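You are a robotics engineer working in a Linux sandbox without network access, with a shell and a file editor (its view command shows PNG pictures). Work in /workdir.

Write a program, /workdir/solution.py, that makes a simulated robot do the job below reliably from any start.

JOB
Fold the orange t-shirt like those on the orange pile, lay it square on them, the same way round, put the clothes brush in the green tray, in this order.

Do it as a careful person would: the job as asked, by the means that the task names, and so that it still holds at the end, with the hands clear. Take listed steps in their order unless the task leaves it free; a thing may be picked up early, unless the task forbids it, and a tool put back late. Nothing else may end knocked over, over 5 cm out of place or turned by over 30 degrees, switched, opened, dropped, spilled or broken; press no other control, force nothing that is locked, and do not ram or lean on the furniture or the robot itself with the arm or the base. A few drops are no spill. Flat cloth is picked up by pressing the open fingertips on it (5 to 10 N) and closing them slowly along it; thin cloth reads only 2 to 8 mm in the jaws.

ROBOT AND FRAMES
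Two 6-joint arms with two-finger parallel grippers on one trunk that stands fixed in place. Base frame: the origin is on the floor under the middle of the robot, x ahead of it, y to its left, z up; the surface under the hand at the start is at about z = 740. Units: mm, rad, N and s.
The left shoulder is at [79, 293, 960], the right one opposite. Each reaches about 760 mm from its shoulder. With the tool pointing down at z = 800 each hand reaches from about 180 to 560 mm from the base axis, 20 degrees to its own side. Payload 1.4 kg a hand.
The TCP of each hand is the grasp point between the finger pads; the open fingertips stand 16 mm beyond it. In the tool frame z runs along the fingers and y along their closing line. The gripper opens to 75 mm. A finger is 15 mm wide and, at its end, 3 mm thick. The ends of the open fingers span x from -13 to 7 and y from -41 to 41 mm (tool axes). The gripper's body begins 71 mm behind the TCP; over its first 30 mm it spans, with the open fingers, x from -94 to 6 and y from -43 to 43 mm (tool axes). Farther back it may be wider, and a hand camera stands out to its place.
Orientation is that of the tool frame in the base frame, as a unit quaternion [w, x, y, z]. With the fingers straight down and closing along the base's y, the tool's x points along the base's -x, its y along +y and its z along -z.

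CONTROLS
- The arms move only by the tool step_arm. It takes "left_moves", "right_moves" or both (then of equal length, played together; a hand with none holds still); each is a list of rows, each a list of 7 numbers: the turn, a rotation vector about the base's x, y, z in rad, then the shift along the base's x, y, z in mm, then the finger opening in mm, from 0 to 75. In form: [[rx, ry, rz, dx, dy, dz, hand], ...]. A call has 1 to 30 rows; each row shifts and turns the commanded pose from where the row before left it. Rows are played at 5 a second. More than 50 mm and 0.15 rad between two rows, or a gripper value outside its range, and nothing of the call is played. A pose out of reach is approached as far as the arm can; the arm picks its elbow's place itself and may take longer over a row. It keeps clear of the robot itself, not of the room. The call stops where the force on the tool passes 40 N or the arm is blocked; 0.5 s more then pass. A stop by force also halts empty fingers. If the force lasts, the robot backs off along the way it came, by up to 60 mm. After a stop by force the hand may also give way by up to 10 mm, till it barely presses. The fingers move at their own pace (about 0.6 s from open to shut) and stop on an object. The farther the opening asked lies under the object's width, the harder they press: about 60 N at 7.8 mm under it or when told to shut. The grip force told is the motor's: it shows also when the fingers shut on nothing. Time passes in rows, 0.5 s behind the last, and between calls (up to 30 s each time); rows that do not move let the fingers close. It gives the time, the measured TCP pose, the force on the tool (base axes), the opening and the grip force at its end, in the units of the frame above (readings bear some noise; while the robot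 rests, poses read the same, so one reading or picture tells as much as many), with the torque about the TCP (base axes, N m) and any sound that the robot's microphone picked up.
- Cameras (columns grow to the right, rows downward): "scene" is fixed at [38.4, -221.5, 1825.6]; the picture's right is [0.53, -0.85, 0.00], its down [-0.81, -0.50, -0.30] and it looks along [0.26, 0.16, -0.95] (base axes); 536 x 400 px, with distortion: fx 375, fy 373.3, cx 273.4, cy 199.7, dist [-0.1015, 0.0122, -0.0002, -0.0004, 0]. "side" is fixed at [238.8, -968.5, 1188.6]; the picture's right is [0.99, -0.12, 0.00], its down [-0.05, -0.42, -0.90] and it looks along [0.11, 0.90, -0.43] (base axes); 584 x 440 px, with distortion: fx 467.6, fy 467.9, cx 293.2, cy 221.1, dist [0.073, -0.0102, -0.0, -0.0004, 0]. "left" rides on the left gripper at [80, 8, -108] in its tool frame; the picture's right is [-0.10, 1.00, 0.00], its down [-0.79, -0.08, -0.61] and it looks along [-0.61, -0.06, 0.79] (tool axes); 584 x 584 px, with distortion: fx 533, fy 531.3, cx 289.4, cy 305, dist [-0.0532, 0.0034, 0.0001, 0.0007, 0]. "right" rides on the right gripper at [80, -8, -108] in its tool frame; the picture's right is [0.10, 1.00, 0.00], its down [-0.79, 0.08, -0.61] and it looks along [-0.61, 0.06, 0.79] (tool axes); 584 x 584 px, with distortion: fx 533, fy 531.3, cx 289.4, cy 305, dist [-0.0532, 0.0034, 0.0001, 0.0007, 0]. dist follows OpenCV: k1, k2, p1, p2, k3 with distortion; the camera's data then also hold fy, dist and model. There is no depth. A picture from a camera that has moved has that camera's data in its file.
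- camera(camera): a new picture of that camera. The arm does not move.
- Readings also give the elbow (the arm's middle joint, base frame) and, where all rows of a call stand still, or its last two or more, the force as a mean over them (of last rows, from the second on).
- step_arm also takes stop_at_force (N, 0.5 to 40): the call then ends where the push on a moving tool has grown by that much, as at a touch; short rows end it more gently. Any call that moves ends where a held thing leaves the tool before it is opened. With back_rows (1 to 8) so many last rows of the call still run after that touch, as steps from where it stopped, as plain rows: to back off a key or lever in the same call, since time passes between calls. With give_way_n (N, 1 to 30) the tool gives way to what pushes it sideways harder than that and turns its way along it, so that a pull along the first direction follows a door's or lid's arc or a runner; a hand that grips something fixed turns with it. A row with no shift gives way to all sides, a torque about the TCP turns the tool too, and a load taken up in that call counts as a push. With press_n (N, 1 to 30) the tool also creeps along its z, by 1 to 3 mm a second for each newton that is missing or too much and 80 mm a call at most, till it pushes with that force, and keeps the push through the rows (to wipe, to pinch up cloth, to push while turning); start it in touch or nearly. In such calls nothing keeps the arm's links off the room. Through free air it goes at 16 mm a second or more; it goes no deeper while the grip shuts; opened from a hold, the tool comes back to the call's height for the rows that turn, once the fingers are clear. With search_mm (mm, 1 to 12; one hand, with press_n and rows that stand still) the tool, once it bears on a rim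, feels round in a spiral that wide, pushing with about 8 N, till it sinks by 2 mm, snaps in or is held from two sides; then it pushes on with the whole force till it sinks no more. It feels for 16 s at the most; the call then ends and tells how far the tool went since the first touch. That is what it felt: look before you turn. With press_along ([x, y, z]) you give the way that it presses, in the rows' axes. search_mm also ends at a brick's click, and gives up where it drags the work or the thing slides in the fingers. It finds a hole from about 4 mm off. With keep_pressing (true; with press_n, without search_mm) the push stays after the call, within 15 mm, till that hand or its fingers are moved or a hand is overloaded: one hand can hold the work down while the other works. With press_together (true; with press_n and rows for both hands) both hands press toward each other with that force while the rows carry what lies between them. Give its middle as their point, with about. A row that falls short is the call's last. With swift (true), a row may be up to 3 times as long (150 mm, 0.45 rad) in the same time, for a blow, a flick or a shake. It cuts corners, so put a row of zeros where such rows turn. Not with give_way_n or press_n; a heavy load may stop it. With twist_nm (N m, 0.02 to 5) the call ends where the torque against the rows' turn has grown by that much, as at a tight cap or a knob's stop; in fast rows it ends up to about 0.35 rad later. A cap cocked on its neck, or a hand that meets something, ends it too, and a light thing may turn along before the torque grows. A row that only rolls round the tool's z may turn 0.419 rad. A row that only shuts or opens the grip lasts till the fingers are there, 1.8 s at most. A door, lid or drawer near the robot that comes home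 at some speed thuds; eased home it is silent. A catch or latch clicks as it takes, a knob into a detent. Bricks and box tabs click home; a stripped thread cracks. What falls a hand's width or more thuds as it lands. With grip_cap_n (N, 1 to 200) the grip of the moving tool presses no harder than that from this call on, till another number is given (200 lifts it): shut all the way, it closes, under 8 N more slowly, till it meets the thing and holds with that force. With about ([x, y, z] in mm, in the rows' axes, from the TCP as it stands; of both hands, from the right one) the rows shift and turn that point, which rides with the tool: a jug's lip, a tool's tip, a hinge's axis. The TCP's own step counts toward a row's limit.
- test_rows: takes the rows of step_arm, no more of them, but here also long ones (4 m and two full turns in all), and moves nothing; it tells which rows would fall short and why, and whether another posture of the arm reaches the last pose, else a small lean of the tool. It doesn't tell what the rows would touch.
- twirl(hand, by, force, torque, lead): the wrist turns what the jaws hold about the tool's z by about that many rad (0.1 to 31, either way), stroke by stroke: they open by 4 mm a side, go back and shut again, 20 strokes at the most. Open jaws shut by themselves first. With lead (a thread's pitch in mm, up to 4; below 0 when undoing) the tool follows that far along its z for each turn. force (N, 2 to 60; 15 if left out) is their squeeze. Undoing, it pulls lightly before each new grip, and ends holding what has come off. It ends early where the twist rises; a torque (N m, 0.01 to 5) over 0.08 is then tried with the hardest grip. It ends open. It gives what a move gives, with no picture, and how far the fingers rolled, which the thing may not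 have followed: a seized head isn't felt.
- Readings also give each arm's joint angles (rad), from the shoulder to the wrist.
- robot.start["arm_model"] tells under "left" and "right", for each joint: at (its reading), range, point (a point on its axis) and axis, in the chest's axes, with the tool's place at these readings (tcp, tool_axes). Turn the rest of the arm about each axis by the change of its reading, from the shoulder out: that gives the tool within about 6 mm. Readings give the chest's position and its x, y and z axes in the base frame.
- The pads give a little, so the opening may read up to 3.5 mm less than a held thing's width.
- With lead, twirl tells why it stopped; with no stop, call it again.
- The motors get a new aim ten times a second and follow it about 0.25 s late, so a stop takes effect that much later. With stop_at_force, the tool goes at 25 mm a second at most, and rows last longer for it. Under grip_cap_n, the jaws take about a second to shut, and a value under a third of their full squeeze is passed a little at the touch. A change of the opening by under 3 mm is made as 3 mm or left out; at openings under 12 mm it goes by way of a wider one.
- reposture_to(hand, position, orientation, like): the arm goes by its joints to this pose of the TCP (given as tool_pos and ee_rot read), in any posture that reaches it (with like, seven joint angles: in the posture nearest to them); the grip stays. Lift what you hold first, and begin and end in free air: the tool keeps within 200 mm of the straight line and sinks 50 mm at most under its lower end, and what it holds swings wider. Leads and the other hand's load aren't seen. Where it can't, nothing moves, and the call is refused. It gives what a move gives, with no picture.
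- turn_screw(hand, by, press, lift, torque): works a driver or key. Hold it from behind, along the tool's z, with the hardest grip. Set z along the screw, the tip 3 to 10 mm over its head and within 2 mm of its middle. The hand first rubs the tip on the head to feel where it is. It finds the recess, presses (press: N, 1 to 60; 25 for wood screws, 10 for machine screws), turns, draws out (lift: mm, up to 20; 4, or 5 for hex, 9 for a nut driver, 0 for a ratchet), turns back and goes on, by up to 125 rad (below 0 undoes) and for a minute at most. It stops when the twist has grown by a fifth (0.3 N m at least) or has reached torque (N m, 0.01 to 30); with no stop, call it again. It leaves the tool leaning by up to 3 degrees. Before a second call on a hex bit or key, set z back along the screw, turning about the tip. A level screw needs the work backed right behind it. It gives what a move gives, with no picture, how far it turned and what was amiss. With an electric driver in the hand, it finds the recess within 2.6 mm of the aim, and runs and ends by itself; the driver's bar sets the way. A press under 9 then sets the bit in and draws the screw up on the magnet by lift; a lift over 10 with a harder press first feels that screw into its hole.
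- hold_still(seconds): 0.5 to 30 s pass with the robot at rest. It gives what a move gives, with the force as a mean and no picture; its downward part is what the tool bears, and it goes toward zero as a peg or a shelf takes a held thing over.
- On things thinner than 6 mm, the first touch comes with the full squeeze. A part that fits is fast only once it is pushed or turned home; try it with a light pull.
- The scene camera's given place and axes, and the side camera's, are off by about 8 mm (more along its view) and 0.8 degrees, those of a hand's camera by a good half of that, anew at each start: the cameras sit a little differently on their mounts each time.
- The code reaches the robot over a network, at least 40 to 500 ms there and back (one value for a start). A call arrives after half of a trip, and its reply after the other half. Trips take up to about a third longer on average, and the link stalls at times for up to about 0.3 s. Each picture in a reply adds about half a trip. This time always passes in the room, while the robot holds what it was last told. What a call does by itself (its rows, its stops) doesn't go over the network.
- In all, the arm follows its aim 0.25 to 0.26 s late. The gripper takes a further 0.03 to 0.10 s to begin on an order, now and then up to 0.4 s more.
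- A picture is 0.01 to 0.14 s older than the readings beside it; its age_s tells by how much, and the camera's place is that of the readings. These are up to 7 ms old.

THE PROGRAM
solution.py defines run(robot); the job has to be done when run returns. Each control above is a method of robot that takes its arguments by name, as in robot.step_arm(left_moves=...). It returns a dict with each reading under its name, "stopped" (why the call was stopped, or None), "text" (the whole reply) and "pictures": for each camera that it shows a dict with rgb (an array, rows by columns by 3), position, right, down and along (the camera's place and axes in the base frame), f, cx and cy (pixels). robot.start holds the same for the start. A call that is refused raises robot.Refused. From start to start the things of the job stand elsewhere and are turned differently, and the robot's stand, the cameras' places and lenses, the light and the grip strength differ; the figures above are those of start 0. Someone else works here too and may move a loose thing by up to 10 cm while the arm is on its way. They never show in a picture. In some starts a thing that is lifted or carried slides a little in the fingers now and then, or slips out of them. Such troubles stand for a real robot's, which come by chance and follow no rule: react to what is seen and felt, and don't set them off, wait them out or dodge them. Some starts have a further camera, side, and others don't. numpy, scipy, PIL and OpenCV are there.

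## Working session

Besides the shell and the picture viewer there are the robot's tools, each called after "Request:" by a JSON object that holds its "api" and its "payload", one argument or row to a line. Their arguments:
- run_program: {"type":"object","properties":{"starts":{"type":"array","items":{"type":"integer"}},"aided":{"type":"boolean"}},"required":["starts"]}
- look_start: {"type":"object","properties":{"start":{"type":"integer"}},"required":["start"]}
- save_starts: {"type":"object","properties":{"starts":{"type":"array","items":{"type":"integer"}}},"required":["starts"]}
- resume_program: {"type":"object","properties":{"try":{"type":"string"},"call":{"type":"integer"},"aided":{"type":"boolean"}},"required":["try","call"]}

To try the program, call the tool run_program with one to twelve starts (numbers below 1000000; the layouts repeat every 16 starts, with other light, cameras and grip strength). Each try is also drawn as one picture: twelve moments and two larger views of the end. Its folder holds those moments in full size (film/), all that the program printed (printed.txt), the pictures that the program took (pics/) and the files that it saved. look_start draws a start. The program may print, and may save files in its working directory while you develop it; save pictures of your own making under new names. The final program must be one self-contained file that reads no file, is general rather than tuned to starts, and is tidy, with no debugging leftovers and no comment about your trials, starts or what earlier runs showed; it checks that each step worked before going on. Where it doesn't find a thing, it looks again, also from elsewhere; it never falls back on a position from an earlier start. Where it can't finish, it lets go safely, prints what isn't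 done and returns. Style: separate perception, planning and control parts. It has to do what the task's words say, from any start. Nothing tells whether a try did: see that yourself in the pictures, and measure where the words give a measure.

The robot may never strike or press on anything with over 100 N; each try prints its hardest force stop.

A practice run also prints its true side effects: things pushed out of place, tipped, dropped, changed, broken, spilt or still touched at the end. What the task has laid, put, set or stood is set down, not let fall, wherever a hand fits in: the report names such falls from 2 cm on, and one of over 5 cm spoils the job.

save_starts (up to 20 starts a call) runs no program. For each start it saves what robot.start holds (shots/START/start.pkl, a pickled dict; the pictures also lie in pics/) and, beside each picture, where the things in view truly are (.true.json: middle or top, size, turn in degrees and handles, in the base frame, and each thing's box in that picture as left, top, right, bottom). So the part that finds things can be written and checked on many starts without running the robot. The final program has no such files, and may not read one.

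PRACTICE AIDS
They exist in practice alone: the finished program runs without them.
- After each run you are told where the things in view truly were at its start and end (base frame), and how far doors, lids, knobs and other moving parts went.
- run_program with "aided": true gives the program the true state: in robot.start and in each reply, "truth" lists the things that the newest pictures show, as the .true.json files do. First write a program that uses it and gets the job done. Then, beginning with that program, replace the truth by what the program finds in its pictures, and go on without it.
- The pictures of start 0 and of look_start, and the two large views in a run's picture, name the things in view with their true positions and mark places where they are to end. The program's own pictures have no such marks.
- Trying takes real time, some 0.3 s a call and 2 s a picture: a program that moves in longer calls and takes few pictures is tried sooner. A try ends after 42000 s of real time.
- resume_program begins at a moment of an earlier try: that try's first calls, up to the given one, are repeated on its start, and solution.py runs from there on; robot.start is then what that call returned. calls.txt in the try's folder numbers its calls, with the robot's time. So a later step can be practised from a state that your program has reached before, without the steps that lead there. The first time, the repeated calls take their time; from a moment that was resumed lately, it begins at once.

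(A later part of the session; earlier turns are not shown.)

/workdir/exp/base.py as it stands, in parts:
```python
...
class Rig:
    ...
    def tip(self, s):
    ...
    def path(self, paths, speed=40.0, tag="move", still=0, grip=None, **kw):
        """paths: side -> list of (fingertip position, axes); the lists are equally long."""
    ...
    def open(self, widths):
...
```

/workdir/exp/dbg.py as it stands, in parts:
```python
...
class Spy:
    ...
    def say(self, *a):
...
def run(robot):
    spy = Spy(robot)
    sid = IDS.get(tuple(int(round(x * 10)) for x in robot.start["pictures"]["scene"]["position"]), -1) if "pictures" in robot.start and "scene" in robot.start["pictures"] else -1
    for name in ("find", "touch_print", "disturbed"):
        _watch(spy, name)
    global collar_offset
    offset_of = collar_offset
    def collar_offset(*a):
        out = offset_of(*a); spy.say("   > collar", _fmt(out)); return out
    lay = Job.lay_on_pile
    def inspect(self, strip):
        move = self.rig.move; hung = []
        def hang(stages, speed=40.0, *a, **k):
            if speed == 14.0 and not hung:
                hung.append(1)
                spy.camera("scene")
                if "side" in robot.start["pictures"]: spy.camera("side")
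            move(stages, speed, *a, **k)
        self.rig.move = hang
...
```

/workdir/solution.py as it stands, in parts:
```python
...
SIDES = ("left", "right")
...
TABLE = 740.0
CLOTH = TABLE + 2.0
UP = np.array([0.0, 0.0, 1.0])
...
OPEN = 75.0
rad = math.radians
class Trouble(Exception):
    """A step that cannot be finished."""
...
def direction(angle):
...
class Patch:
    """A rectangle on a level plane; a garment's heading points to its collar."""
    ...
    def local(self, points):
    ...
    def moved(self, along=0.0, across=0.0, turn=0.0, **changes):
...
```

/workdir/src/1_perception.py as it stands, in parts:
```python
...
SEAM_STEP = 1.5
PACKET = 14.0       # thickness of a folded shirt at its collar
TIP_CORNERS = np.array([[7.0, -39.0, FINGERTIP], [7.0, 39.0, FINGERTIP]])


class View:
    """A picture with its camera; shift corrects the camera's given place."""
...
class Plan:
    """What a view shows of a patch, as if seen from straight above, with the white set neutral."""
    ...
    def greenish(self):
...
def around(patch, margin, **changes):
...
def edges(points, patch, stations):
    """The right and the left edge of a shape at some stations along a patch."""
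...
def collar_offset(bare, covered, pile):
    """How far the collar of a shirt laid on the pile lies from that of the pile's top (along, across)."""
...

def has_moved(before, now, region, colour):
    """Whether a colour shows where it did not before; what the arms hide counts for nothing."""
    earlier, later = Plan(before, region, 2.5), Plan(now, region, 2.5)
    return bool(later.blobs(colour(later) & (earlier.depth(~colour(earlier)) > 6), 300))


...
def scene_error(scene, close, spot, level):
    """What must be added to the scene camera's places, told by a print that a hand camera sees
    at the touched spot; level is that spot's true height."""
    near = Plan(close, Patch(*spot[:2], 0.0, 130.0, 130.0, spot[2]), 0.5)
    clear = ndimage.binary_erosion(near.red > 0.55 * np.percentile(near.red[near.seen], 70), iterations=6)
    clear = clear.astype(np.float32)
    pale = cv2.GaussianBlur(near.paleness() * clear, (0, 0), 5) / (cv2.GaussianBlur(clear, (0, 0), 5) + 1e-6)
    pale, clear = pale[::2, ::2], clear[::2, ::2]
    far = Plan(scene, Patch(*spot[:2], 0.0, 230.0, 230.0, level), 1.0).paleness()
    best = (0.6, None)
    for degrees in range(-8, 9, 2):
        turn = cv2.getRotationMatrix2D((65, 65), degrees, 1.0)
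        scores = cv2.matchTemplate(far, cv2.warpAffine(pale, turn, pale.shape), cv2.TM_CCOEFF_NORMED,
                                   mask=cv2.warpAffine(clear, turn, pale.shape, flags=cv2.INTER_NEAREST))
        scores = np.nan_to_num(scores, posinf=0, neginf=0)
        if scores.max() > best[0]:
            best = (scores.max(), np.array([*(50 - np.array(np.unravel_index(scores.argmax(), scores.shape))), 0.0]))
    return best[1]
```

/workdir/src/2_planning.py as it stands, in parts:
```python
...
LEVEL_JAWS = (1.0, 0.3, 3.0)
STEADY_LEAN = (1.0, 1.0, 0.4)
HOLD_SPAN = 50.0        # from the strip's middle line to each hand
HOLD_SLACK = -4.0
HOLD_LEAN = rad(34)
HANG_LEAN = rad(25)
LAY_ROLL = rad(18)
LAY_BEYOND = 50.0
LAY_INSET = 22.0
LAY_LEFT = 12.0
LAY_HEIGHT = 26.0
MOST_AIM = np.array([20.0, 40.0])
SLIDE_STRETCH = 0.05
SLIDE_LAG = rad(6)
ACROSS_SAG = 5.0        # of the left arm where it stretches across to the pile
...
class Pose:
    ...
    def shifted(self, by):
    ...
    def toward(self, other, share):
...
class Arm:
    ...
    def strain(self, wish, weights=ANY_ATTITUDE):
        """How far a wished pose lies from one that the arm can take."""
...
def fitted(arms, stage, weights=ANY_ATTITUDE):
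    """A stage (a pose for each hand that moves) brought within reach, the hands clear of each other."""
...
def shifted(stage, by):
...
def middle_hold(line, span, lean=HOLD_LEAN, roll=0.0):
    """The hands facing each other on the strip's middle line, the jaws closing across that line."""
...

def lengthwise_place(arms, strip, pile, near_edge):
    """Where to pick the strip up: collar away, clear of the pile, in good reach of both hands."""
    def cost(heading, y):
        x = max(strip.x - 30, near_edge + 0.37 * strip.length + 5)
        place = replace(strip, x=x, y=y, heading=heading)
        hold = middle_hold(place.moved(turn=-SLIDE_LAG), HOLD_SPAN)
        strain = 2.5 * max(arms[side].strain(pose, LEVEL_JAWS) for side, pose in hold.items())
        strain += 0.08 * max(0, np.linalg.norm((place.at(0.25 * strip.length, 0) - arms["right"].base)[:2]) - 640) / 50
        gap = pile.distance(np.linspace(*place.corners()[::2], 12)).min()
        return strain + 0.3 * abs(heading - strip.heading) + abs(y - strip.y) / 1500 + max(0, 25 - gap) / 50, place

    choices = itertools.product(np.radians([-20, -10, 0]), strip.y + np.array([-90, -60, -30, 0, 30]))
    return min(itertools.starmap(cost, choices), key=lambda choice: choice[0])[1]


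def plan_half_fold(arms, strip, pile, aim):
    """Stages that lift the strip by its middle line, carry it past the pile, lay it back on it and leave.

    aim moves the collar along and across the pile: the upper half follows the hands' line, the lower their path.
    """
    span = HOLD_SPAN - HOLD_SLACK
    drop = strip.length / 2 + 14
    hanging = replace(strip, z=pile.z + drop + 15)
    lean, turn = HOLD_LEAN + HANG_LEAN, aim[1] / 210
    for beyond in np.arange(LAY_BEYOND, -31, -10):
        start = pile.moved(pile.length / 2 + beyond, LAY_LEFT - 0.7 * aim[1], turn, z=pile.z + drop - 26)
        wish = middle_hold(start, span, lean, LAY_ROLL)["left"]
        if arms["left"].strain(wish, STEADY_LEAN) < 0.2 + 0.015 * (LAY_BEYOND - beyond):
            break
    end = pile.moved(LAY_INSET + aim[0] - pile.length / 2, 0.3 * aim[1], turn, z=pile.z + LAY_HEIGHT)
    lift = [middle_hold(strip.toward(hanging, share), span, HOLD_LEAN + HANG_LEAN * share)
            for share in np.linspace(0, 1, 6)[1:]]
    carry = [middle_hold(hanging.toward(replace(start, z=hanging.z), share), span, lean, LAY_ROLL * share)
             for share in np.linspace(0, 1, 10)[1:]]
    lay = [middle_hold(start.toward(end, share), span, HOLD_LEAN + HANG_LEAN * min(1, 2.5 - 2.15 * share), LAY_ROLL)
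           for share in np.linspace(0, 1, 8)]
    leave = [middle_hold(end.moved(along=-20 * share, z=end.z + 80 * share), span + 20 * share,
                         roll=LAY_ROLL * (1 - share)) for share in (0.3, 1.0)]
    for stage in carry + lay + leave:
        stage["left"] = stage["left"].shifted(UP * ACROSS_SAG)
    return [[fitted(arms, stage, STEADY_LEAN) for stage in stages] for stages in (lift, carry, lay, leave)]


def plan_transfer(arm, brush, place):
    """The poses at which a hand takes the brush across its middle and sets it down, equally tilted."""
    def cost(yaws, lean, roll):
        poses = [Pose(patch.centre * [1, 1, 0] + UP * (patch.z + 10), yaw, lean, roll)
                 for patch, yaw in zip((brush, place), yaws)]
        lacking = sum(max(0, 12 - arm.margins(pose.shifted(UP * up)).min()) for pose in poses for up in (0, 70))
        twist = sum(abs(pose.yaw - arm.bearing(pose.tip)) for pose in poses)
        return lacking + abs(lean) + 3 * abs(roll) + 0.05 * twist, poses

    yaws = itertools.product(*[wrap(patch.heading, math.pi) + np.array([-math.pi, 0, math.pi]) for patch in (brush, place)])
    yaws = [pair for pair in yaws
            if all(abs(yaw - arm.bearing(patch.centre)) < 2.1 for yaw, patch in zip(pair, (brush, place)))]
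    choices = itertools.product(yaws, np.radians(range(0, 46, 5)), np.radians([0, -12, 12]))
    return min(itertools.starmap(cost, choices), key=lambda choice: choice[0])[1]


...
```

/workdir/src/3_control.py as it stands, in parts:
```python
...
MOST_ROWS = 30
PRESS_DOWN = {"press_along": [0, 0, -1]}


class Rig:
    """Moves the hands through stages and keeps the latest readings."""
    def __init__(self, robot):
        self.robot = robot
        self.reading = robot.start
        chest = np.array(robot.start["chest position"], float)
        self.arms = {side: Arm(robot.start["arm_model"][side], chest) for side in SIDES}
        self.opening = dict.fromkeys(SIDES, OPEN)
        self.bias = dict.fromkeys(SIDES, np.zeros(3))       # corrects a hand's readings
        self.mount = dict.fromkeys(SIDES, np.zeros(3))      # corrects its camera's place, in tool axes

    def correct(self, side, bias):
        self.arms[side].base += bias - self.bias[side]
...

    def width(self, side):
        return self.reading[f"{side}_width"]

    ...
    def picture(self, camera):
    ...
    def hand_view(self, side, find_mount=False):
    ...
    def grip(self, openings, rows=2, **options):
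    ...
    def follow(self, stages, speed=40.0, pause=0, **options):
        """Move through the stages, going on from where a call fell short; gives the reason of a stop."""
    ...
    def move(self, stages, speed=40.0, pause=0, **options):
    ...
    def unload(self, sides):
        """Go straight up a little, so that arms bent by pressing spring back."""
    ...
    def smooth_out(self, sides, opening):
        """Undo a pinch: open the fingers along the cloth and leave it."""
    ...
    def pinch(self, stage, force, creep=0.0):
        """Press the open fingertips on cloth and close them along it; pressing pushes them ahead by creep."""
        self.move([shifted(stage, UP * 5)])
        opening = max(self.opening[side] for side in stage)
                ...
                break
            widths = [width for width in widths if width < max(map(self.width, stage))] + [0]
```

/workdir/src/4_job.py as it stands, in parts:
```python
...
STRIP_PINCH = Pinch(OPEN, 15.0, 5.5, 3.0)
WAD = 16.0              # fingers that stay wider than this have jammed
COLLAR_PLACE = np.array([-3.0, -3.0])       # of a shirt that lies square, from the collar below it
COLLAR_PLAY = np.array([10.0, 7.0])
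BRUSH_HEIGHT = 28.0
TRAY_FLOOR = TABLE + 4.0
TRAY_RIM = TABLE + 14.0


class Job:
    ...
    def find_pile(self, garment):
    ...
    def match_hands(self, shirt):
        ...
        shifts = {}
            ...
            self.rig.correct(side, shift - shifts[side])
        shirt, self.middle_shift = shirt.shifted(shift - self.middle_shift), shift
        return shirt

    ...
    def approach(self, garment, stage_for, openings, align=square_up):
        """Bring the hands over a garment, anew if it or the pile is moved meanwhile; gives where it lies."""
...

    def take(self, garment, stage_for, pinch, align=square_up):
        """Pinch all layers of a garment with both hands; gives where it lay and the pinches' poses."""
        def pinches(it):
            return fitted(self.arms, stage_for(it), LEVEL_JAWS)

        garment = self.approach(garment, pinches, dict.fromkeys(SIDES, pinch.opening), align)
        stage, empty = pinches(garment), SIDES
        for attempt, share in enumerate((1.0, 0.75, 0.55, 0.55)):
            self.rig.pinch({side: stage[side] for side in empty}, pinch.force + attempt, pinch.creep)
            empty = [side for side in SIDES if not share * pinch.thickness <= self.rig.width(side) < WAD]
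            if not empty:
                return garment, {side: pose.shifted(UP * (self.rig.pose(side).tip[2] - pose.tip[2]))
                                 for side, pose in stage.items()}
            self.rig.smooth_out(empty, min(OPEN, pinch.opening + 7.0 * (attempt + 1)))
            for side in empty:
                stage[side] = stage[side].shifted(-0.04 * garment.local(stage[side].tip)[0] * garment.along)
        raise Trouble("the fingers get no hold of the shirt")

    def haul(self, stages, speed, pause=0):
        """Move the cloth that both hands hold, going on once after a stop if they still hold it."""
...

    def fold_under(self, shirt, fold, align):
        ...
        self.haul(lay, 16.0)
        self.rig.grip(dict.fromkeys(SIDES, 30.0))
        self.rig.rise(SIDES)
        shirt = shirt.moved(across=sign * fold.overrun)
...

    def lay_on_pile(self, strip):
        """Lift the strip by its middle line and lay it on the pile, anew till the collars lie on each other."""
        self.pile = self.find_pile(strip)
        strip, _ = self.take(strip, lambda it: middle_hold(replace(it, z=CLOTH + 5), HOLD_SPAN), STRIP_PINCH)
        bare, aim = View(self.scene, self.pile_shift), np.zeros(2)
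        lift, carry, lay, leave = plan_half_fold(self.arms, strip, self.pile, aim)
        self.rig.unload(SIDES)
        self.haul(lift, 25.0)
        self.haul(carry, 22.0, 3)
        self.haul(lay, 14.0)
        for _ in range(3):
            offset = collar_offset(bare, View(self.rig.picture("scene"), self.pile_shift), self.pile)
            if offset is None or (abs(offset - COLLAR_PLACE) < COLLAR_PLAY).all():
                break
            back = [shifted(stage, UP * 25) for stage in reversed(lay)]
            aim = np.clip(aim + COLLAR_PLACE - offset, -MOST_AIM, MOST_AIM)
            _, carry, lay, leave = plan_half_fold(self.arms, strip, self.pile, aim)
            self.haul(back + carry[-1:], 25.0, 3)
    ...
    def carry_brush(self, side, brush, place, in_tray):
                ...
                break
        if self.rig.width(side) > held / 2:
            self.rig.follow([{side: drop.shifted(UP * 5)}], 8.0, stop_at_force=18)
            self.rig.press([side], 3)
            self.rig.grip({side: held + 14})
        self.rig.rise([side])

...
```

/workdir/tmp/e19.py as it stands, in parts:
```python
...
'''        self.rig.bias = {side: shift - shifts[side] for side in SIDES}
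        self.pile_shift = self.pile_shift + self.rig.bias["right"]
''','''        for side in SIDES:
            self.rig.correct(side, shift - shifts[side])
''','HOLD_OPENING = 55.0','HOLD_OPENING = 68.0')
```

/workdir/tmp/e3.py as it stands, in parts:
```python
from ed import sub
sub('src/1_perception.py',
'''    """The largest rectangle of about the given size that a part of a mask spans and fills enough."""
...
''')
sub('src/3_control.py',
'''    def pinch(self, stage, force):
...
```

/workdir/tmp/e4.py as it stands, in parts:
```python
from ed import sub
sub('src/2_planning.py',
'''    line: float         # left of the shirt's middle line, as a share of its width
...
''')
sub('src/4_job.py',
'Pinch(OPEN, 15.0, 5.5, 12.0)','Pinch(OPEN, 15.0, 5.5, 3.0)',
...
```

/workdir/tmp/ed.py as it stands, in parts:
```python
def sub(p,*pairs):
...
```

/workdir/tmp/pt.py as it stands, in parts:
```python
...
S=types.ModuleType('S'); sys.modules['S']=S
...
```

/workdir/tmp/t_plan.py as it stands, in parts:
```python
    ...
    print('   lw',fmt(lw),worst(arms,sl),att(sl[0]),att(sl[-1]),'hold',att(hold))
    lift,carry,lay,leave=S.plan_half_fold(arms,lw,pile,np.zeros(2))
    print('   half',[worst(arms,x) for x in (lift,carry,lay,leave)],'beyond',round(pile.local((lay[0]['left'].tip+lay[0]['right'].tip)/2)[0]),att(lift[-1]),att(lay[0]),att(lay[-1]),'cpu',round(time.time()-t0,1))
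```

```bash
cd /workdir/tmp && cat ed.py && cat > e25.py <<'E'
from ed import sub
sub('src/1_perception.py',
'''    near = Plan(close, Patch(*spot[:2], 0.0, 130.0, 130.0, spot[2]), 0.5)''','''    near = Plan(close, Patch(*spot[:2], 0.0, 100.0, 100.0, spot[2]), 0.5)''',
'''0.0, 230.0, 230.0, level)''','''0.0, 200.0, 200.0, level)''',
'''getRotationMatrix2D((65, 65)''','''getRotationMatrix2D((50, 50)''',
'''def has_moved(''','''def tray_offset(view, tray):
    """How far left of its expected place the sides of the tray are seen."""
    plan = Plan(view, around(tray, 40, z=TRAY_RIM), 1.5)
    right, left = edges(plan.points[plan.greenish()], tray, np.linspace(-0.4, 0.4, 17) * tray.length)
    whole = abs(left - right - tray.width) < 12
    return np.median((left + right)[whole]) / 2 if whole.sum() >= 3 else 0.0


def has_moved(''',
'''PACKET = 14.0       # thickness of a folded shirt at its collar
''','''PACKET = 14.0       # thickness of a folded shirt at its collar
BRUSH_HEIGHT = 28.0
TRAY_FLOOR = TABLE + 4.0
TRAY_RIM = TABLE + 14.0
''')
src=open('../src/2_planning.py').read()
a=src.index('def plan_half_fold'); b=src.index('def plan_transfer')
src=src[:a]+'''def hanging_line(strip, pile):
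    """Where the strip's middle line has to be for its ends to hang higher than the pile."""
    return replace(strip, z=pile.z + strip.length / 2 + 29)


def plan_hang(arms, strip, pile):
    """Stages that lift the strip by its middle line; the hands lean further, which keeps the flaps shut."""
    top = hanging_line(strip, pile)
    return [fitted(arms, middle_hold(strip.toward(top, share), TAUT_SPAN, HOLD_LEAN + HANG_LEAN * share), STEADY_LEAN)
            for share in np.linspace(0, 1, 6)[1:]]


def plan_lay(arms, strip, pile, span, aim):
    """Stages that carry the hanging strip past the pile, that lay it back on it, and that leave it.

    aim moves the collar along and across the pile: the upper half follows the hands' line, the lower their path.
    """
    top, lean, turn = hanging_line(strip, pile), HOLD_LEAN + HANG_LEAN, aim[1] / 210
    for short in range(0, 81, 10):
        start = pile.moved(pile.length / 2 + LAY_START[0] - short, LAY_START[1] - 0.7 * aim[1], turn, z=top.z - 41)
        if arms["left"].strain(middle_hold(start, span, lean, LAY_ROLL)["left"], STEADY_LEAN) < 0.2 + 0.015 * short:
            break
    end = pile.moved(LAY_END[0] + aim[0] - pile.length / 2, LAY_END[1] + 0.3 * aim[1], turn, z=pile.z + LAY_HEIGHT)
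    carry = [middle_hold(top.toward(replace(start, z=top.z), share), span, lean, LAY_ROLL * share)
             for share in np.linspace(0, 1, 10)[1:]]
    lay = [middle_hold(start.toward(end, share), span, HOLD_LEAN + HANG_LEAN * min(1, 2.5 - 2.15 * share), LAY_ROLL)
           for share in np.linspace(0, 1, 8)]
    leave = [middle_hold(end.moved(along=-20 * share, z=end.z + 80 * share), span + 20 * share,
                         roll=LAY_ROLL * (1 - share)) for share in (0.3, 1.0)]
    for stage in carry + lay + leave:
        stage["left"] = stage["left"].shifted(UP * ACROSS_SAG)
    return [[fitted(arms, stage, STEADY_LEAN) for stage in stages] for stages in (carry, lay, leave)]


'''+src[b:]
open('../src/2_planning.py','w').write(src)
sub('src/2_planning.py',
'HOLD_SLACK = -4.0\n','TAUT_SPAN = 54.0\n',
'''LAY_BEYOND = 50.0
LAY_INSET = 22.0
LAY_LEFT = 12.0
LAY_HEIGHT = 26.0
MOST_AIM = np.array([20.0, 40.0])
''','''LAY_START = (50.0, 19.0)    # beyond the pile's far edge, and left of its middle
LAY_END = (22.0, 5.0)       # inside its near edge, and left of its middle
LAY_HEIGHT = 26.0
''')
sub('src/3_control.py',
'''        self.mount = dict.fromkeys(SIDES, np.zeros(3))      # corrects its camera's place, in tool axes
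''','''        self.mount = dict.fromkeys(SIDES, np.zeros(3))      # corrects its camera's place, in tool axes
        self.tilt = dict.fromkeys(SIDES, 0.0)               # the roll at which its fingertips are truly level
''',
'''    def width(self, side):''','''    def levelled(self, stage):
        stage = {side: replace(pose, roll=pose.roll + self.tilt[side]) for side, pose in stage.items()}
        return fitted(self.arms, stage, LEVEL_JAWS)

    def span(self):
        return np.linalg.norm(self.pose("left").tip - self.pose("right").tip) / 2

    def width(self, side):''',
'''            widths = [width for width in widths if width < max(map(self.width, stage))] + [0]
''','''            widths = [width for width in widths if width < max(map(self.width, stage))] + [0]
        for side, pose in start.items():
            drift = (self.pose(side).tip - pose.tip) @ direction(pose.yaw + math.pi / 2)
            self.tilt[side] = np.clip(self.tilt[side] + TILT_PER_DRIFT * drift, -MOST_TILT, MOST_TILT)
''',
'''PRESS_DOWN = {"press_along": [0, 0, -1]}
''','''PRESS_DOWN = {"press_along": [0, 0, -1]}
TILT_PER_DRIFT = rad(0.25)      # in a pinch the lower fingertip sticks and draws the hand its way
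MOST_TILT = rad(6)
''')
src=open('../src/4_job.py').read()
a=src.index('    def take('); b=src.index('    def haul(')
src=src[:a]+'''    def take(self, garment, stage_for, pinch, align=square_up):
        """Pinch all layers of a garment with both hands; gives where it lay and the pinches' poses."""
        openings = dict.fromkeys(SIDES, pinch.opening)
        garment = self.approach(garment, lambda it: self.rig.levelled(stage_for(it)), openings, align)
        stage, empty = stage_for(garment), SIDES
        for attempt, share in enumerate((1.0, 0.75, 0.55, 0.55)):
            poses = self.rig.levelled(stage)
            self.rig.pinch({side: poses[side] for side in empty}, pinch.force + attempt, pinch.creep)
            empty = [side for side in SIDES if not share * pinch.thickness <= self.rig.width(side) < WAD]
            if not empty:
                return garment, {side: pose.shifted(UP * (self.rig.pose(side).tip[2] - pose.tip[2]))
                                 for side, pose in poses.items()}
            self.rig.smooth_out(empty, min(OPEN, pinch.opening + 7.0 * (attempt + 1)))
            for side in empty:
                stage[side] = stage[side].shifted(-0.04 * garment.local(stage[side].tip)[0] * garment.along)
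        raise Trouble("the fingers get no hold of the shirt")

'''+src[b:]
a=src.index('    def lay_on_pile('); b=src.index('        self.rig.grip(dict.fromkeys(SIDES, 30.0))\n        self.rig.move(leave')
src=src[:a]+'''    def lay_on_pile(self, strip):
        """Lift the strip by its middle line and lay it on the pile, anew till the collars lie on each other."""
        self.pile = self.find_pile(strip)
        strip, _ = self.take(strip, strip_pinches, STRIP_PINCH)
        bare, aim, lay = View(self.scene, self.pile_shift), FIRST_AIM, None
        self.rig.unload(SIDES)
        self.haul(plan_hang(self.arms, strip, self.pile), 25.0)
        for _ in range(4):
            back = lay and [shifted(stage, UP * 25) for stage in reversed(lay)]
            carry, lay, leave = plan_lay(self.arms, strip, self.pile, min(self.rig.span(), TAUT_SPAN), aim)
            self.haul(back + carry[-1:] if back else carry, 23.0, 3)
            self.haul(lay, 14.0)
            offset = collar_offset(bare, View(self.rig.picture("scene"), self.pile_shift), self.pile)
            if offset is None or (abs(offset - COLLAR_PLACE) < COLLAR_PLAY).all():
                break
            aim = np.clip(aim + COLLAR_PLACE - offset, -MOST_AIM, MOST_AIM)
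'''+src[b:]
open('../src/4_job.py','w').write(src)
sub('src/4_job.py',
'''COLLAR_PLACE = np.array([-3.0, -3.0])       # of a shirt that lies square, from the collar below it
COLLAR_PLAY = np.array([10.0, 7.0])
BRUSH_HEIGHT = 28.0
TRAY_FLOOR = TABLE + 4.0
TRAY_RIM = TABLE + 14.0
''','''COLLAR_PLACE = np.array([-2.0, -1.0])       # of a shirt that lies square, from the collar below it
COLLAR_PLAY = np.array([9.0, 8.0])
FIRST_AIM = np.array([0.0, 10.0])
MOST_AIM = np.array([20.0, 40.0])
''',
'''        shirt, self.middle_shift = shirt.shifted(shift - self.middle_shift), shift
''','''        self.pile_shift = self.pile_shift + self.rig.bias["right"]
        shirt, self.middle_shift = shirt.shifted(shift - self.middle_shift), shift
''',
'''        if self.rig.width(side) > held / 2:
            self.rig.follow([{side: drop.shifted(UP * 5)}], 8.0, stop_at_force=18)
''','''        if self.rig.width(side) > held / 2:
            if in_tray:
                drop = drop.shifted(place.across * tray_offset(self.rig.hand_view(side), place))
            self.rig.follow([{side: drop.shifted(UP * height)} for height in (35, 5)], 8.0, stop_at_force=18)
''')
sub('src/2_planning.py',
'''def lengthwise_place(''','''def strip_pinches(strip):
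    """The hold on a strip that lies on the table; the fingertips toward its collar press a little harder."""
    return middle_hold(replace(strip, z=CLOTH + 5), HOLD_SPAN, roll=rad(-1))


def lengthwise_place(''')
sub('exp/dbg.py','''    lay = Job.lay_on_pile
''','''    global tray_offset
    tray_of = tray_offset
    def tray_offset(*a):
        out = tray_of(*a); spy.say("   > tray offset", out); return out
    lay = Job.lay_on_pile
''')
sub('tmp/t_plan.py','''    lift,carry,lay,leave=S.plan_half_fold(arms,lw,pile,np.zeros(2))
''','''    lift=S.plan_hang(arms,lw,pile); carry,lay,leave=S.plan_lay(arms,lw,pile,54,S.FIRST_AIM)
''')
E
python3 e25.py && cd .. && python3 tmp/t_plan.py 3 4 8 | cut -c1-200 && python3 mk2.py exp/dbg.py && cat mk2.py && python3 -m pyflakes solution.py 2>&1 | head
```

```text
def sub(p,*pairs):
    p='/workdir/'+p
    s=open(p).read()
    for a,b in zip(pairs[::2],pairs[1::2]):
        assert s.count(a)==1,(p,a,s.count(a))
        s=s.replace(a,b)
    open(p,'w').write(s)
3 (577,185,-178.1d,381x296) cw (532,170,-90.0d,381x296) slide 8 [-38  37   8] [-9 15  3] [50 10  0] [ 77  41 -14]
   fold [-90   0   0] [90  7  0] top [-91  -1  19] [ 88  38 -25] end [-90   0   0] [90  7  0] 8
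   fold [-90   0   0] [86 42 -1] top [-90   0   0] [86 42 -1] end [-90   0   0] [85 45 -3] 8
   lw (532,80,-10.0d,381x150) 8 [-90  10   0] [-6 24  5] [-10  10   0] [ 73  42 -20] hold [-100   34    0] [80 34  0]
   half [8, 8, 8, 59] beyond 149 [-96  58  12] [80 59  0] [-82  60  30] [ 93  58 -35] [-83  43  18] [ 97  43 -18] cpu 1.3
4 (577,-15,-178.1d,381x296) cw (532,-30,-90.0d,381x296) slide 8 [-59  42  17] [-29  10   0] [28 10  0] [58 23 -5]
   fold [-90   0   0] [90  0  0] top [-90  17  23] [ 90  11 -21] end [-90   0   0] [90  0  0] 8
   fold [-90  15   0] [90 12 -1] top [-90  15   0] [90 12 -1] end [-90  17   3] [90 14 -4] 8
   lw (532,-30,0.0d,381x150) 8 [-90  10   0] [-24  10   0] [ 0 10  0] [65 36 -9] hold [-90  34   0] [90 34  0]
   half [8, 6, 7, 8] beyond 110 [-90  59   0] [90 59  0] [-63  89  65] [ 83  47 -27] [-83  45  24] [85 34  9] cpu 1.7
8 (427,35,-178.1d,381x296) cw (457,20,-90.0d,381x296) slide 7 [-58  10   0] [-18   0  -1] [30 10  0] [70 10  0]
   fold [-90   0   0] [90  0  0] top [-90   5   8] [90  8 -9] end [-90   0   0] [90  0  0] 8
   fold [-90   0   0] [90  0  0] top [-90   0   0] [90  0  0] end [-90   0   0] [90  0  0] 32
   lw (402,20,-20.0d,381x150) 7 [-90  10   0] [-4 10  0] [-21 -13   0] [66 10  0] hold [-110   34    0] [70 34  0]
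   half [8, 8, 8, 7] beyond 149 [-109   59    5] [70 59  0] [-90  60  25] [ 79  52 -11] [-90  43  18] [81 33 10] cpu 0.6
import sys,glob,pickle
src='\n\n'.join(open(f).read() for f in sorted(glob.glob('src/*.py')))
if sys.argv[1:]:
    ids={tuple(int(round(x*10)) for x in pickle.load(open(d+'/start.pkl','rb'))['pictures']['scene']['position']):int(d[6:]) for d in glob.glob('shots/*')}
    src+="\n\nIDS="+repr(ids)+"\n"+'\n'.join(open(f).read() for f in sys.argv[1:])
compile(src,'solution.py','exec')
open('solution.py','w').write(src)
python3.13: No module named pyflakes
```

Request:
{"api": "run_program", "payload": {
  "starts": [81,82,83,84,85,86,87,93,94,95,99,103],
  "aided": true
}}

```text
start 81: the program ran to its end; ended at 296 s after 143 calls; force stops 0; side effects: none; picture: runs/025_start81/film.png
truly, at the start (base frame, mm): orange shop t-shirt middle [512.0, 85.0, 742.0], its own corners (two of the hem, then the upper outer ends) [[722.0, -59.0, 742.0], [712.0, 242.0, 743.0], [403.0, 311.0, 743.0], [419.0, -149.0, 743.0]], the middle of its top edge [332.0, 79.0, 742.0], 100% lying open; clothes brush middle [454.0, 418.0, 755.0], turned 132.0 degrees; green tray top [455.0, -445.0, 744.0], turned -90.0 degrees; folded orange t-shirt middle [416.0, -271.0, 770.0], turned -83.0 degrees; folded orange t-shirt middle [424.0, -273.0, 750.0], turned -86.0 degrees; green tray middle [455.0, -445.0, 750.0], turned -90.0 degrees
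truly, at the end (base frame, mm): orange shop t-shirt middle [413.0, -275.0, 793.0], its own corners (two of the hem, then the upper outer ends) [[507.0, -218.0, 791.0], [514.0, -300.0, 788.0], [446.0, -232.0, 790.0], [444.0, -336.0, 797.0]], the middle of its top edge [509.0, -269.0, 791.0], 27% lying open; clothes brush middle [438.0, -436.0, 759.0], turned 88.0 degrees; green tray top [455.0, -435.0, 744.0], turned -89.0 degrees; folded orange t-shirt middle [416.0, -271.0, 770.0], turned -83.0 degrees; folded orange t-shirt middle [424.0, -273.0, 750.0], turned -86.0 degrees; green tray middle [455.0, -435.0, 750.0], turned -89.0 degrees

start 82: the program ran to its end; ended at 271 s after 121 calls; force stops 0; side effects: none; picture: runs/025_start82/film.png
truly, at the start (base frame, mm): orange shop t-shirt middle [462.0, 85.0, 742.0], its own corners (two of the hem, then the upper outer ends) [[672.0, -59.0, 742.0], [662.0, 242.0, 743.0], [353.0, 311.0, 743.0], [369.0, -149.0, 743.0]], the middle of its top edge [282.0, 79.0, 742.0], 100% lying open; clothes brush middle [437.0, 406.0, 755.0], turned -51.0 degrees; green tray top [405.0, -445.0, 744.0], turned -90.0 degrees; folded orange t-shirt middle [399.0, -264.0, 770.0], turned -84.0 degrees; folded orange t-shirt middle [406.0, -268.0, 750.0], turned -87.0 degrees; green tray middle [405.0, -445.0, 750.0], turned -90.0 degrees
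truly, at the end (base frame, mm): orange shop t-shirt middle [392.0, -263.0, 794.0], its own corners (two of the hem, then the upper outer ends) [[482.0, -176.0, 782.0], [495.0, -279.0, 788.0], [419.0, -224.0, 785.0], [424.0, -317.0, 798.0]], the middle of its top edge [481.0, -252.0, 789.0], 25% lying open; clothes brush middle [401.0, -446.0, 759.0], turned -90.0 degrees; green tray top [405.0, -445.0, 744.0], turned -90.0 degrees; green tray middle [405.0, -445.0, 750.0], turned -90.0 degrees; folded orange t-shirt middle [399.0, -264.0, 770.0], turned -84.0 degrees; folded orange t-shirt middle [406.0, -268.0, 750.0], turned -87.0 degrees; crushed cardboard box middle [234.0, -900.0, 870.0], turned 0.0 degrees

start 83: the program ran to its end; ended at 277 s after 119 calls; force stops 0; side effects: none; picture: runs/025_start83/film.png
truly, at the start (base frame, mm): orange shop t-shirt middle [562.0, 185.0, 742.0], its own corners (two of the hem, then the upper outer ends) [[772.0, 41.0, 742.0], [762.0, 342.0, 743.0], [453.0, 411.0, 743.0], [469.0, -49.0, 743.0]], the middle of its top edge [382.0, 179.0, 742.0], 100% lying open; clothes brush middle [480.0, 567.0, 755.0], turned -38.0 degrees; green tray top [505.0, -345.0, 744.0], turned -90.0 degrees; folded orange t-shirt middle [496.0, -166.0, 770.0], turned -86.0 degrees; folded orange t-shirt middle [503.0, -171.0, 750.0], turned -88.0 degrees; green tray middle [505.0, -345.0, 750.0], turned -90.0 degrees
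truly, at the end (base frame, mm): orange shop t-shirt middle [480.0, -166.0, 795.0], its own corners (two of the hem, then the upper outer ends) [[575.0, -90.0, 788.0], [567.0, -189.0, 788.0], [528.0, -162.0, 793.0], [522.0, -222.0, 803.0]], the middle of its top edge [573.0, -160.0, 788.0], 28% lying open; clothes brush middle [488.0, -342.0, 759.0], turned -84.0 degrees; green tray top [505.0, -345.0, 744.0], turned -90.0 degrees; green tray middle [505.0, -345.0, 750.0], turned -90.0 degrees; crushed cardboard box middle [334.0, -800.0, 870.0], turned 0.0 degrees; folded orange t-shirt middle [496.0, -166.0, 770.0], turned -86.0 degrees; folded orange t-shirt middle [503.0, -171.0, 750.0], turned -88.0 degrees

start 84: the program ran to its end; ended at 360 s after 138 calls; force stops 0; side effects: none; picture: runs/025_start84/film.png
truly, at the start (base frame, mm): orange shop t-shirt middle [562.0, -15.0, 742.0], its own corners (two of the hem, then the upper outer ends) [[772.0, -159.0, 742.0], [762.0, 142.0, 743.0], [453.0, 211.0, 743.0], [469.0, -249.0, 743.0]], the middle of its top edge [382.0, -21.0, 742.0], 100% lying open; clothes brush middle [419.0, 388.0, 755.0], turned -3.0 degrees; green tray top [505.0, -545.0, 744.0], turned -90.0 degrees; folded orange t-shirt middle [478.0, -362.0, 770.0], turned -85.0 degrees; folded orange t-shirt middle [485.0, -367.0, 750.0], turned -88.0 degrees; green tray middle [505.0, -545.0, 750.0], turned -90.0 degrees
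truly, at the end (base frame, mm): orange shop t-shirt middle [465.0, -373.0, 795.0], its own corners (two of the hem, then the upper outer ends) [[521.0, -388.0, 790.0], [547.0, -444.0, 785.0], [512.0, -361.0, 798.0], [535.0, -377.0, 797.0]], the middle of its top edge [553.0, -389.0, 787.0], 26% lying open; clothes brush middle [498.0, -545.0, 759.0], turned -92.0 degrees; green tray top [505.0, -545.0, 744.0], turned -90.0 degrees; folded orange t-shirt middle [478.0, -362.0, 770.0], turned -85.0 degrees; folded orange t-shirt middle [485.0, -367.0, 750.0], turned -88.0 degrees; green tray middle [505.0, -545.0, 750.0], turned -90.0 degrees

start 85: the program ran to its end; ended at 286 s after 131 calls; force stops 0; side effects: none; picture: runs/025_start85/film.png
truly, at the start (base frame, mm): orange shop t-shirt middle [462.0, 35.0, 742.0], its own corners (two of the hem, then the upper outer ends) [[672.0, -109.0, 742.0], [662.0, 192.0, 743.0], [353.0, 261.0, 743.0], [369.0, -199.0, 743.0]], the middle of its top edge [282.0, 29.0, 742.0], 100% lying open; clothes brush middle [415.0, 429.0, 755.0], turned -62.0 degrees; green tray top [405.0, -495.0, 744.0], turned -90.0 degrees; folded orange t-shirt middle [384.0, -318.0, 770.0], turned -87.0 degrees; folded orange t-shirt middle [391.0, -324.0, 750.0], turned -90.0 degrees
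truly, at the end (base frame, mm): orange shop t-shirt middle [381.0, -322.0, 793.0], its own corners (two of the hem, then the upper outer ends) [[473.0, -243.0, 787.0], [478.0, -348.0, 789.0], [433.0, -283.0, 786.0], [433.0, -349.0, 794.0]], the middle of its top edge [471.0, -312.0, 787.0], 27% lying open; clothes brush middle [404.0, -496.0, 759.0], turned -91.0 degrees; green tray top [405.0, -495.0, 744.0], turned -90.0 degrees; green tray middle [405.0, -495.0, 750.0], turned -90.0 degrees; folded orange t-shirt middle [384.0, -318.0, 770.0], turned -87.0 degrees; folded orange t-shirt middle [391.0, -324.0, 750.0], turned -90.0 degrees

start 86: the program ran to its end; ended at 354 s after 127 calls; force stops 0; side effects: none; picture: runs/025_start86/film.png
truly, at the start (base frame, mm): orange shop t-shirt middle [562.0, 85.0, 742.0], its own corners (two of the hem, then the upper outer ends) [[772.0, -59.0, 742.0], [762.0, 242.0, 743.0], [453.0, 311.0, 743.0], [469.0, -149.0, 743.0]], the middle of its top edge [382.0, 79.0, 742.0], 100% lying open; clothes brush middle [483.0, 399.0, 755.0], turned 127.0 degrees; green tray top [505.0, -445.0, 744.0], turned -90.0 degrees; folded orange t-shirt middle [495.0, -268.0, 770.0], turned -98.0 degrees; folded orange t-shirt middle [498.0, -275.0, 750.0], turned -100.0 degrees; green tray middle [505.0, -445.0, 750.0], turned -90.0 degrees
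truly, at the end (base frame, mm): orange shop t-shirt middle [479.0, -265.0, 792.0], its own corners (two of the hem, then the upper outer ends) [[575.0, -201.0, 785.0], [564.0, -307.0, 786.0], [543.0, -280.0, 789.0], [508.0, -330.0, 798.0]], the middle of its top edge [575.0, -283.0, 782.0], 31% lying open; clothes brush middle [509.0, -444.0, 759.0], turned 96.0 degrees; green tray top [505.0, -445.0, 744.0], turned -90.0 degrees; green tray middle [505.0, -445.0, 750.0], turned -90.0 degrees

start 87: the program ran to its end; ended at 316 s after 122 calls; force stops 0; side effects: none; picture: runs/025_start87/film.png
truly, at the start (base frame, mm): orange shop t-shirt middle [462.0, 185.0, 742.0], its own corners (two of the hem, then the upper outer ends) [[672.0, 41.0, 742.0], [662.0, 342.0, 743.0], [353.0, 411.0, 743.0], [369.0, -49.0, 743.0]], the middle of its top edge [282.0, 179.0, 742.0], 100% lying open; clothes brush middle [413.0, 521.0, 755.0], turned 136.0 degrees; green tray top [405.0, -345.0, 744.0], turned -90.0 degrees; folded orange t-shirt middle [382.0, -177.0, 770.0], turned -83.0 degrees; folded orange t-shirt middle [389.0, -180.0, 750.0], turned -85.0 degrees; green tray middle [405.0, -345.0, 750.0], turned -90.0 degrees
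truly, at the end (base frame, mm): orange shop t-shirt middle [376.0, -179.0, 794.0], its own corners (two of the hem, then the upper outer ends) [[454.0, -106.0, 789.0], [480.0, -207.0, 788.0], [401.0, -150.0, 795.0], [433.0, -216.0, 799.0]], the middle of its top edge [471.0, -160.0, 786.0], 28% lying open; clothes brush middle [399.0, -344.0, 759.0], turned 89.0 degrees; green tray top [405.0, -345.0, 744.0], turned -90.0 degrees; green tray middle [405.0, -345.0, 750.0], turned -90.0 degrees; folded orange t-shirt middle [382.0, -177.0, 770.0], turned -83.0 degrees; folded orange t-shirt middle [389.0, -180.0, 750.0], turned -85.0 degrees

start 93: the program ran to its end; ended at 273 s after 115 calls; force stops 0; side effects: none; picture: runs/025_start93/film.png
truly, at the start (base frame, mm): orange shop t-shirt middle [462.0, 135.0, 742.0], its own corners (two of the hem, then the upper outer ends) [[672.0, -9.0, 742.0], [662.0, 292.0, 743.0], [353.0, 361.0, 743.0], [369.0, -99.0, 743.0]], the middle of its top edge [282.0, 129.0, 742.0], 100% lying open; clothes brush middle [435.0, 542.0, 755.0], turned -17.0 degrees; green tray top [405.0, -395.0, 744.0], turned -90.0 degrees; folded orange t-shirt middle [388.0, -221.0, 770.0], turned -89.0 degrees; folded orange t-shirt middle [395.0, -227.0, 750.0], turned -91.0 degrees
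truly, at the end (base frame, mm): orange shop t-shirt middle [378.0, -222.0, 794.0], its own corners (two of the hem, then the upper outer ends) [[462.0, -192.0, 787.0], [467.0, -264.0, 786.0], [426.0, -186.0, 794.0], [417.0, -261.0, 795.0]], the middle of its top edge [471.0, -216.0, 783.0], 27% lying open; clothes brush middle [402.0, -396.0, 759.0], turned -91.0 degrees; green tray top [405.0, -395.0, 744.0], turned -90.0 degrees; green tray middle [405.0, -395.0, 750.0], turned -90.0 degrees; folded orange t-shirt middle [388.0, -221.0, 770.0], turned -89.0 degrees; folded orange t-shirt middle [395.0, -227.0, 750.0], turned -91.0 degrees; crushed cardboard box middle [234.0, -850.0, 870.0], turned 0.0 degrees

start 94: the program ran to its end; ended at 311 s after 120 calls; force stops 0; side effects: none; picture: runs/025_start94/film.png
truly, at the start (base frame, mm): orange shop t-shirt middle [412.0, 135.0, 742.0], its own corners (two of the hem, then the upper outer ends) [[622.0, -9.0, 742.0], [612.0, 292.0, 743.0], [303.0, 361.0, 743.0], [319.0, -99.0, 743.0]], the middle of its top edge [232.0, 129.0, 742.0], 100% lying open; clothes brush middle [256.0, 396.0, 755.0], turned -179.0 degrees; green tray top [355.0, -395.0, 744.0], turned -90.0 degrees; folded orange t-shirt middle [338.0, -214.0, 770.0], turned -83.0 degrees; folded orange t-shirt middle [345.0, -216.0, 750.0], turned -85.0 degrees; green tray middle [355.0, -395.0, 750.0], turned -90.0 degrees
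truly, at the end (base frame, mm): orange shop t-shirt middle [336.0, -212.0, 793.0], its own corners (two of the hem, then the upper outer ends) [[428.0, -158.0, 787.0], [441.0, -265.0, 786.0], [366.0, -168.0, 789.0], [378.0, -258.0, 797.0]], the middle of its top edge [428.0, -207.0, 789.0], 27% lying open; clothes brush middle [356.0, -395.0, 759.0], turned 90.0 degrees; green tray top [355.0, -395.0, 744.0], turned -90.0 degrees; green tray middle [355.0, -395.0, 750.0], turned -90.0 degrees; crushed cardboard box middle [184.0, -850.0, 870.0], turned 0.0 degrees; folded orange t-shirt middle [337.0, -214.0, 770.0], turned -83.0 degrees; folded orange t-shirt middle [345.0, -217.0, 750.0], turned -85.0 degrees

start 95: the program ran to its end; ended at 289 s after 121 calls; force stops 0; side effects: none; picture: runs/025_start95/film.png
truly, at the start (base frame, mm): orange shop t-shirt middle [462.0, -15.0, 742.0], its own corners (two of the hem, then the upper outer ends) [[672.0, -159.0, 742.0], [662.0, 142.0, 743.0], [353.0, 211.0, 743.0], [369.0, -249.0, 743.0]], the middle of its top edge [282.0, -21.0, 742.0], 100% lying open; clothes brush middle [451.0, 314.0, 755.0], turned -77.0 degrees; green tray top [405.0, -545.0, 744.0], turned -90.0 degrees; folded orange t-shirt middle [395.0, -363.0, 770.0], turned -89.0 degrees; folded orange t-shirt middle [402.0, -369.0, 750.0], turned -91.0 degrees; green tray middle [405.0, -545.0, 750.0], turned -90.0 degrees
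truly, at the end (base frame, mm): orange shop t-shirt middle [389.0, -360.0, 792.0], its own corners (two of the hem, then the upper outer ends) [[483.0, -304.0, 786.0], [484.0, -401.0, 788.0], [415.0, -331.0, 786.0], [460.0, -389.0, 790.0]], the middle of its top edge [480.0, -364.0, 787.0], 27% lying open; clothes brush middle [403.0, -546.0, 759.0], turned -90.0 degrees; green tray top [405.0, -545.0, 744.0], turned -90.0 degrees; folded orange t-shirt middle [395.0, -363.0, 770.0], turned -89.0 degrees; folded orange t-shirt middle [402.0, -369.0, 750.0], turned -91.0 degrees; green tray middle [405.0, -545.0, 750.0], turned -90.0 degrees

start 99: the program ran to its end; ended at 296 s after 135 calls; force stops 0; side effects: none; picture: runs/025_start99/film.png
truly, at the start (base frame, mm): orange shop t-shirt middle [562.0, 185.0, 742.0], its own corners (two of the hem, then the upper outer ends) [[772.0, 41.0, 742.0], [762.0, 342.0, 743.0], [453.0, 411.0, 743.0], [469.0, -49.0, 743.0]], the middle of its top edge [382.0, 179.0, 742.0], 100% lying open; clothes brush middle [480.0, 567.0, 755.0], turned -38.0 degrees; green tray top [505.0, -345.0, 744.0], turned -90.0 degrees; folded orange t-shirt middle [496.0, -166.0, 770.0], turned -86.0 degrees; folded orange t-shirt middle [503.0, -171.0, 750.0], turned -88.0 degrees; green tray middle [505.0, -345.0, 750.0], turned -90.0 degrees
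truly, at the end (base frame, mm): orange shop t-shirt middle [485.0, -152.0, 795.0], its own corners (two of the hem, then the upper outer ends) [[560.0, -81.0, 785.0], [590.0, -166.0, 786.0], [531.0, -125.0, 791.0], [543.0, -198.0, 802.0]], the middle of its top edge [578.0, -147.0, 787.0], 27% lying open; clothes brush middle [497.0, -341.0, 759.0], turned -85.0 degrees; green tray top [505.0, -345.0, 744.0], turned -90.0 degrees; green tray middle [505.0, -345.0, 750.0], turned -90.0 degrees; folded orange t-shirt middle [496.0, -166.0, 770.0], turned -86.0 degrees; folded orange t-shirt middle [503.0, -171.0, 750.0], turned -88.0 degrees

start 103: the program ran to its end; ended at 274 s after 118 calls; force stops 0; side effects: none; picture: runs/025_start103/film.png
truly, at the start (base frame, mm): orange shop t-shirt middle [462.0, 185.0, 742.0], its own corners (two of the hem, then the upper outer ends) [[672.0, 41.0, 742.0], [662.0, 342.0, 743.0], [353.0, 411.0, 743.0], [369.0, -49.0, 743.0]], the middle of its top edge [282.0, 179.0, 742.0], 100% lying open; clothes brush middle [413.0, 521.0, 755.0], turned 136.0 degrees; green tray top [405.0, -345.0, 744.0], turned -90.0 degrees; folded orange t-shirt middle [382.0, -177.0, 770.0], turned -83.0 degrees; folded orange t-shirt middle [389.0, -180.0, 750.0], turned -85.0 degrees; green tray middle [405.0, -345.0, 750.0], turned -90.0 degrees
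truly, at the end (base frame, mm): orange shop t-shirt middle [366.0, -177.0, 794.0], its own corners (two of the hem, then the upper outer ends) [[437.0, -101.0, 787.0], [468.0, -208.0, 786.0], [402.0, -146.0, 785.0], [421.0, -189.0, 794.0]], the middle of its top edge [462.0, -158.0, 782.0], 28% lying open; clothes brush middle [404.0, -346.0, 759.0], turned 89.0 degrees; green tray top [405.0, -345.0, 744.0], turned -90.0 degrees; crushed cardboard box middle [234.0, -800.0, 870.0], turned 0.0 degrees; green tray middle [405.0, -345.0, 750.0], turned -90.0 degrees; folded orange t-shirt middle [382.0, -177.0, 770.0], turned -83.0 degrees; folded orange t-shirt middle [389.0, -180.0, 750.0], turned -85.0 degrees
```

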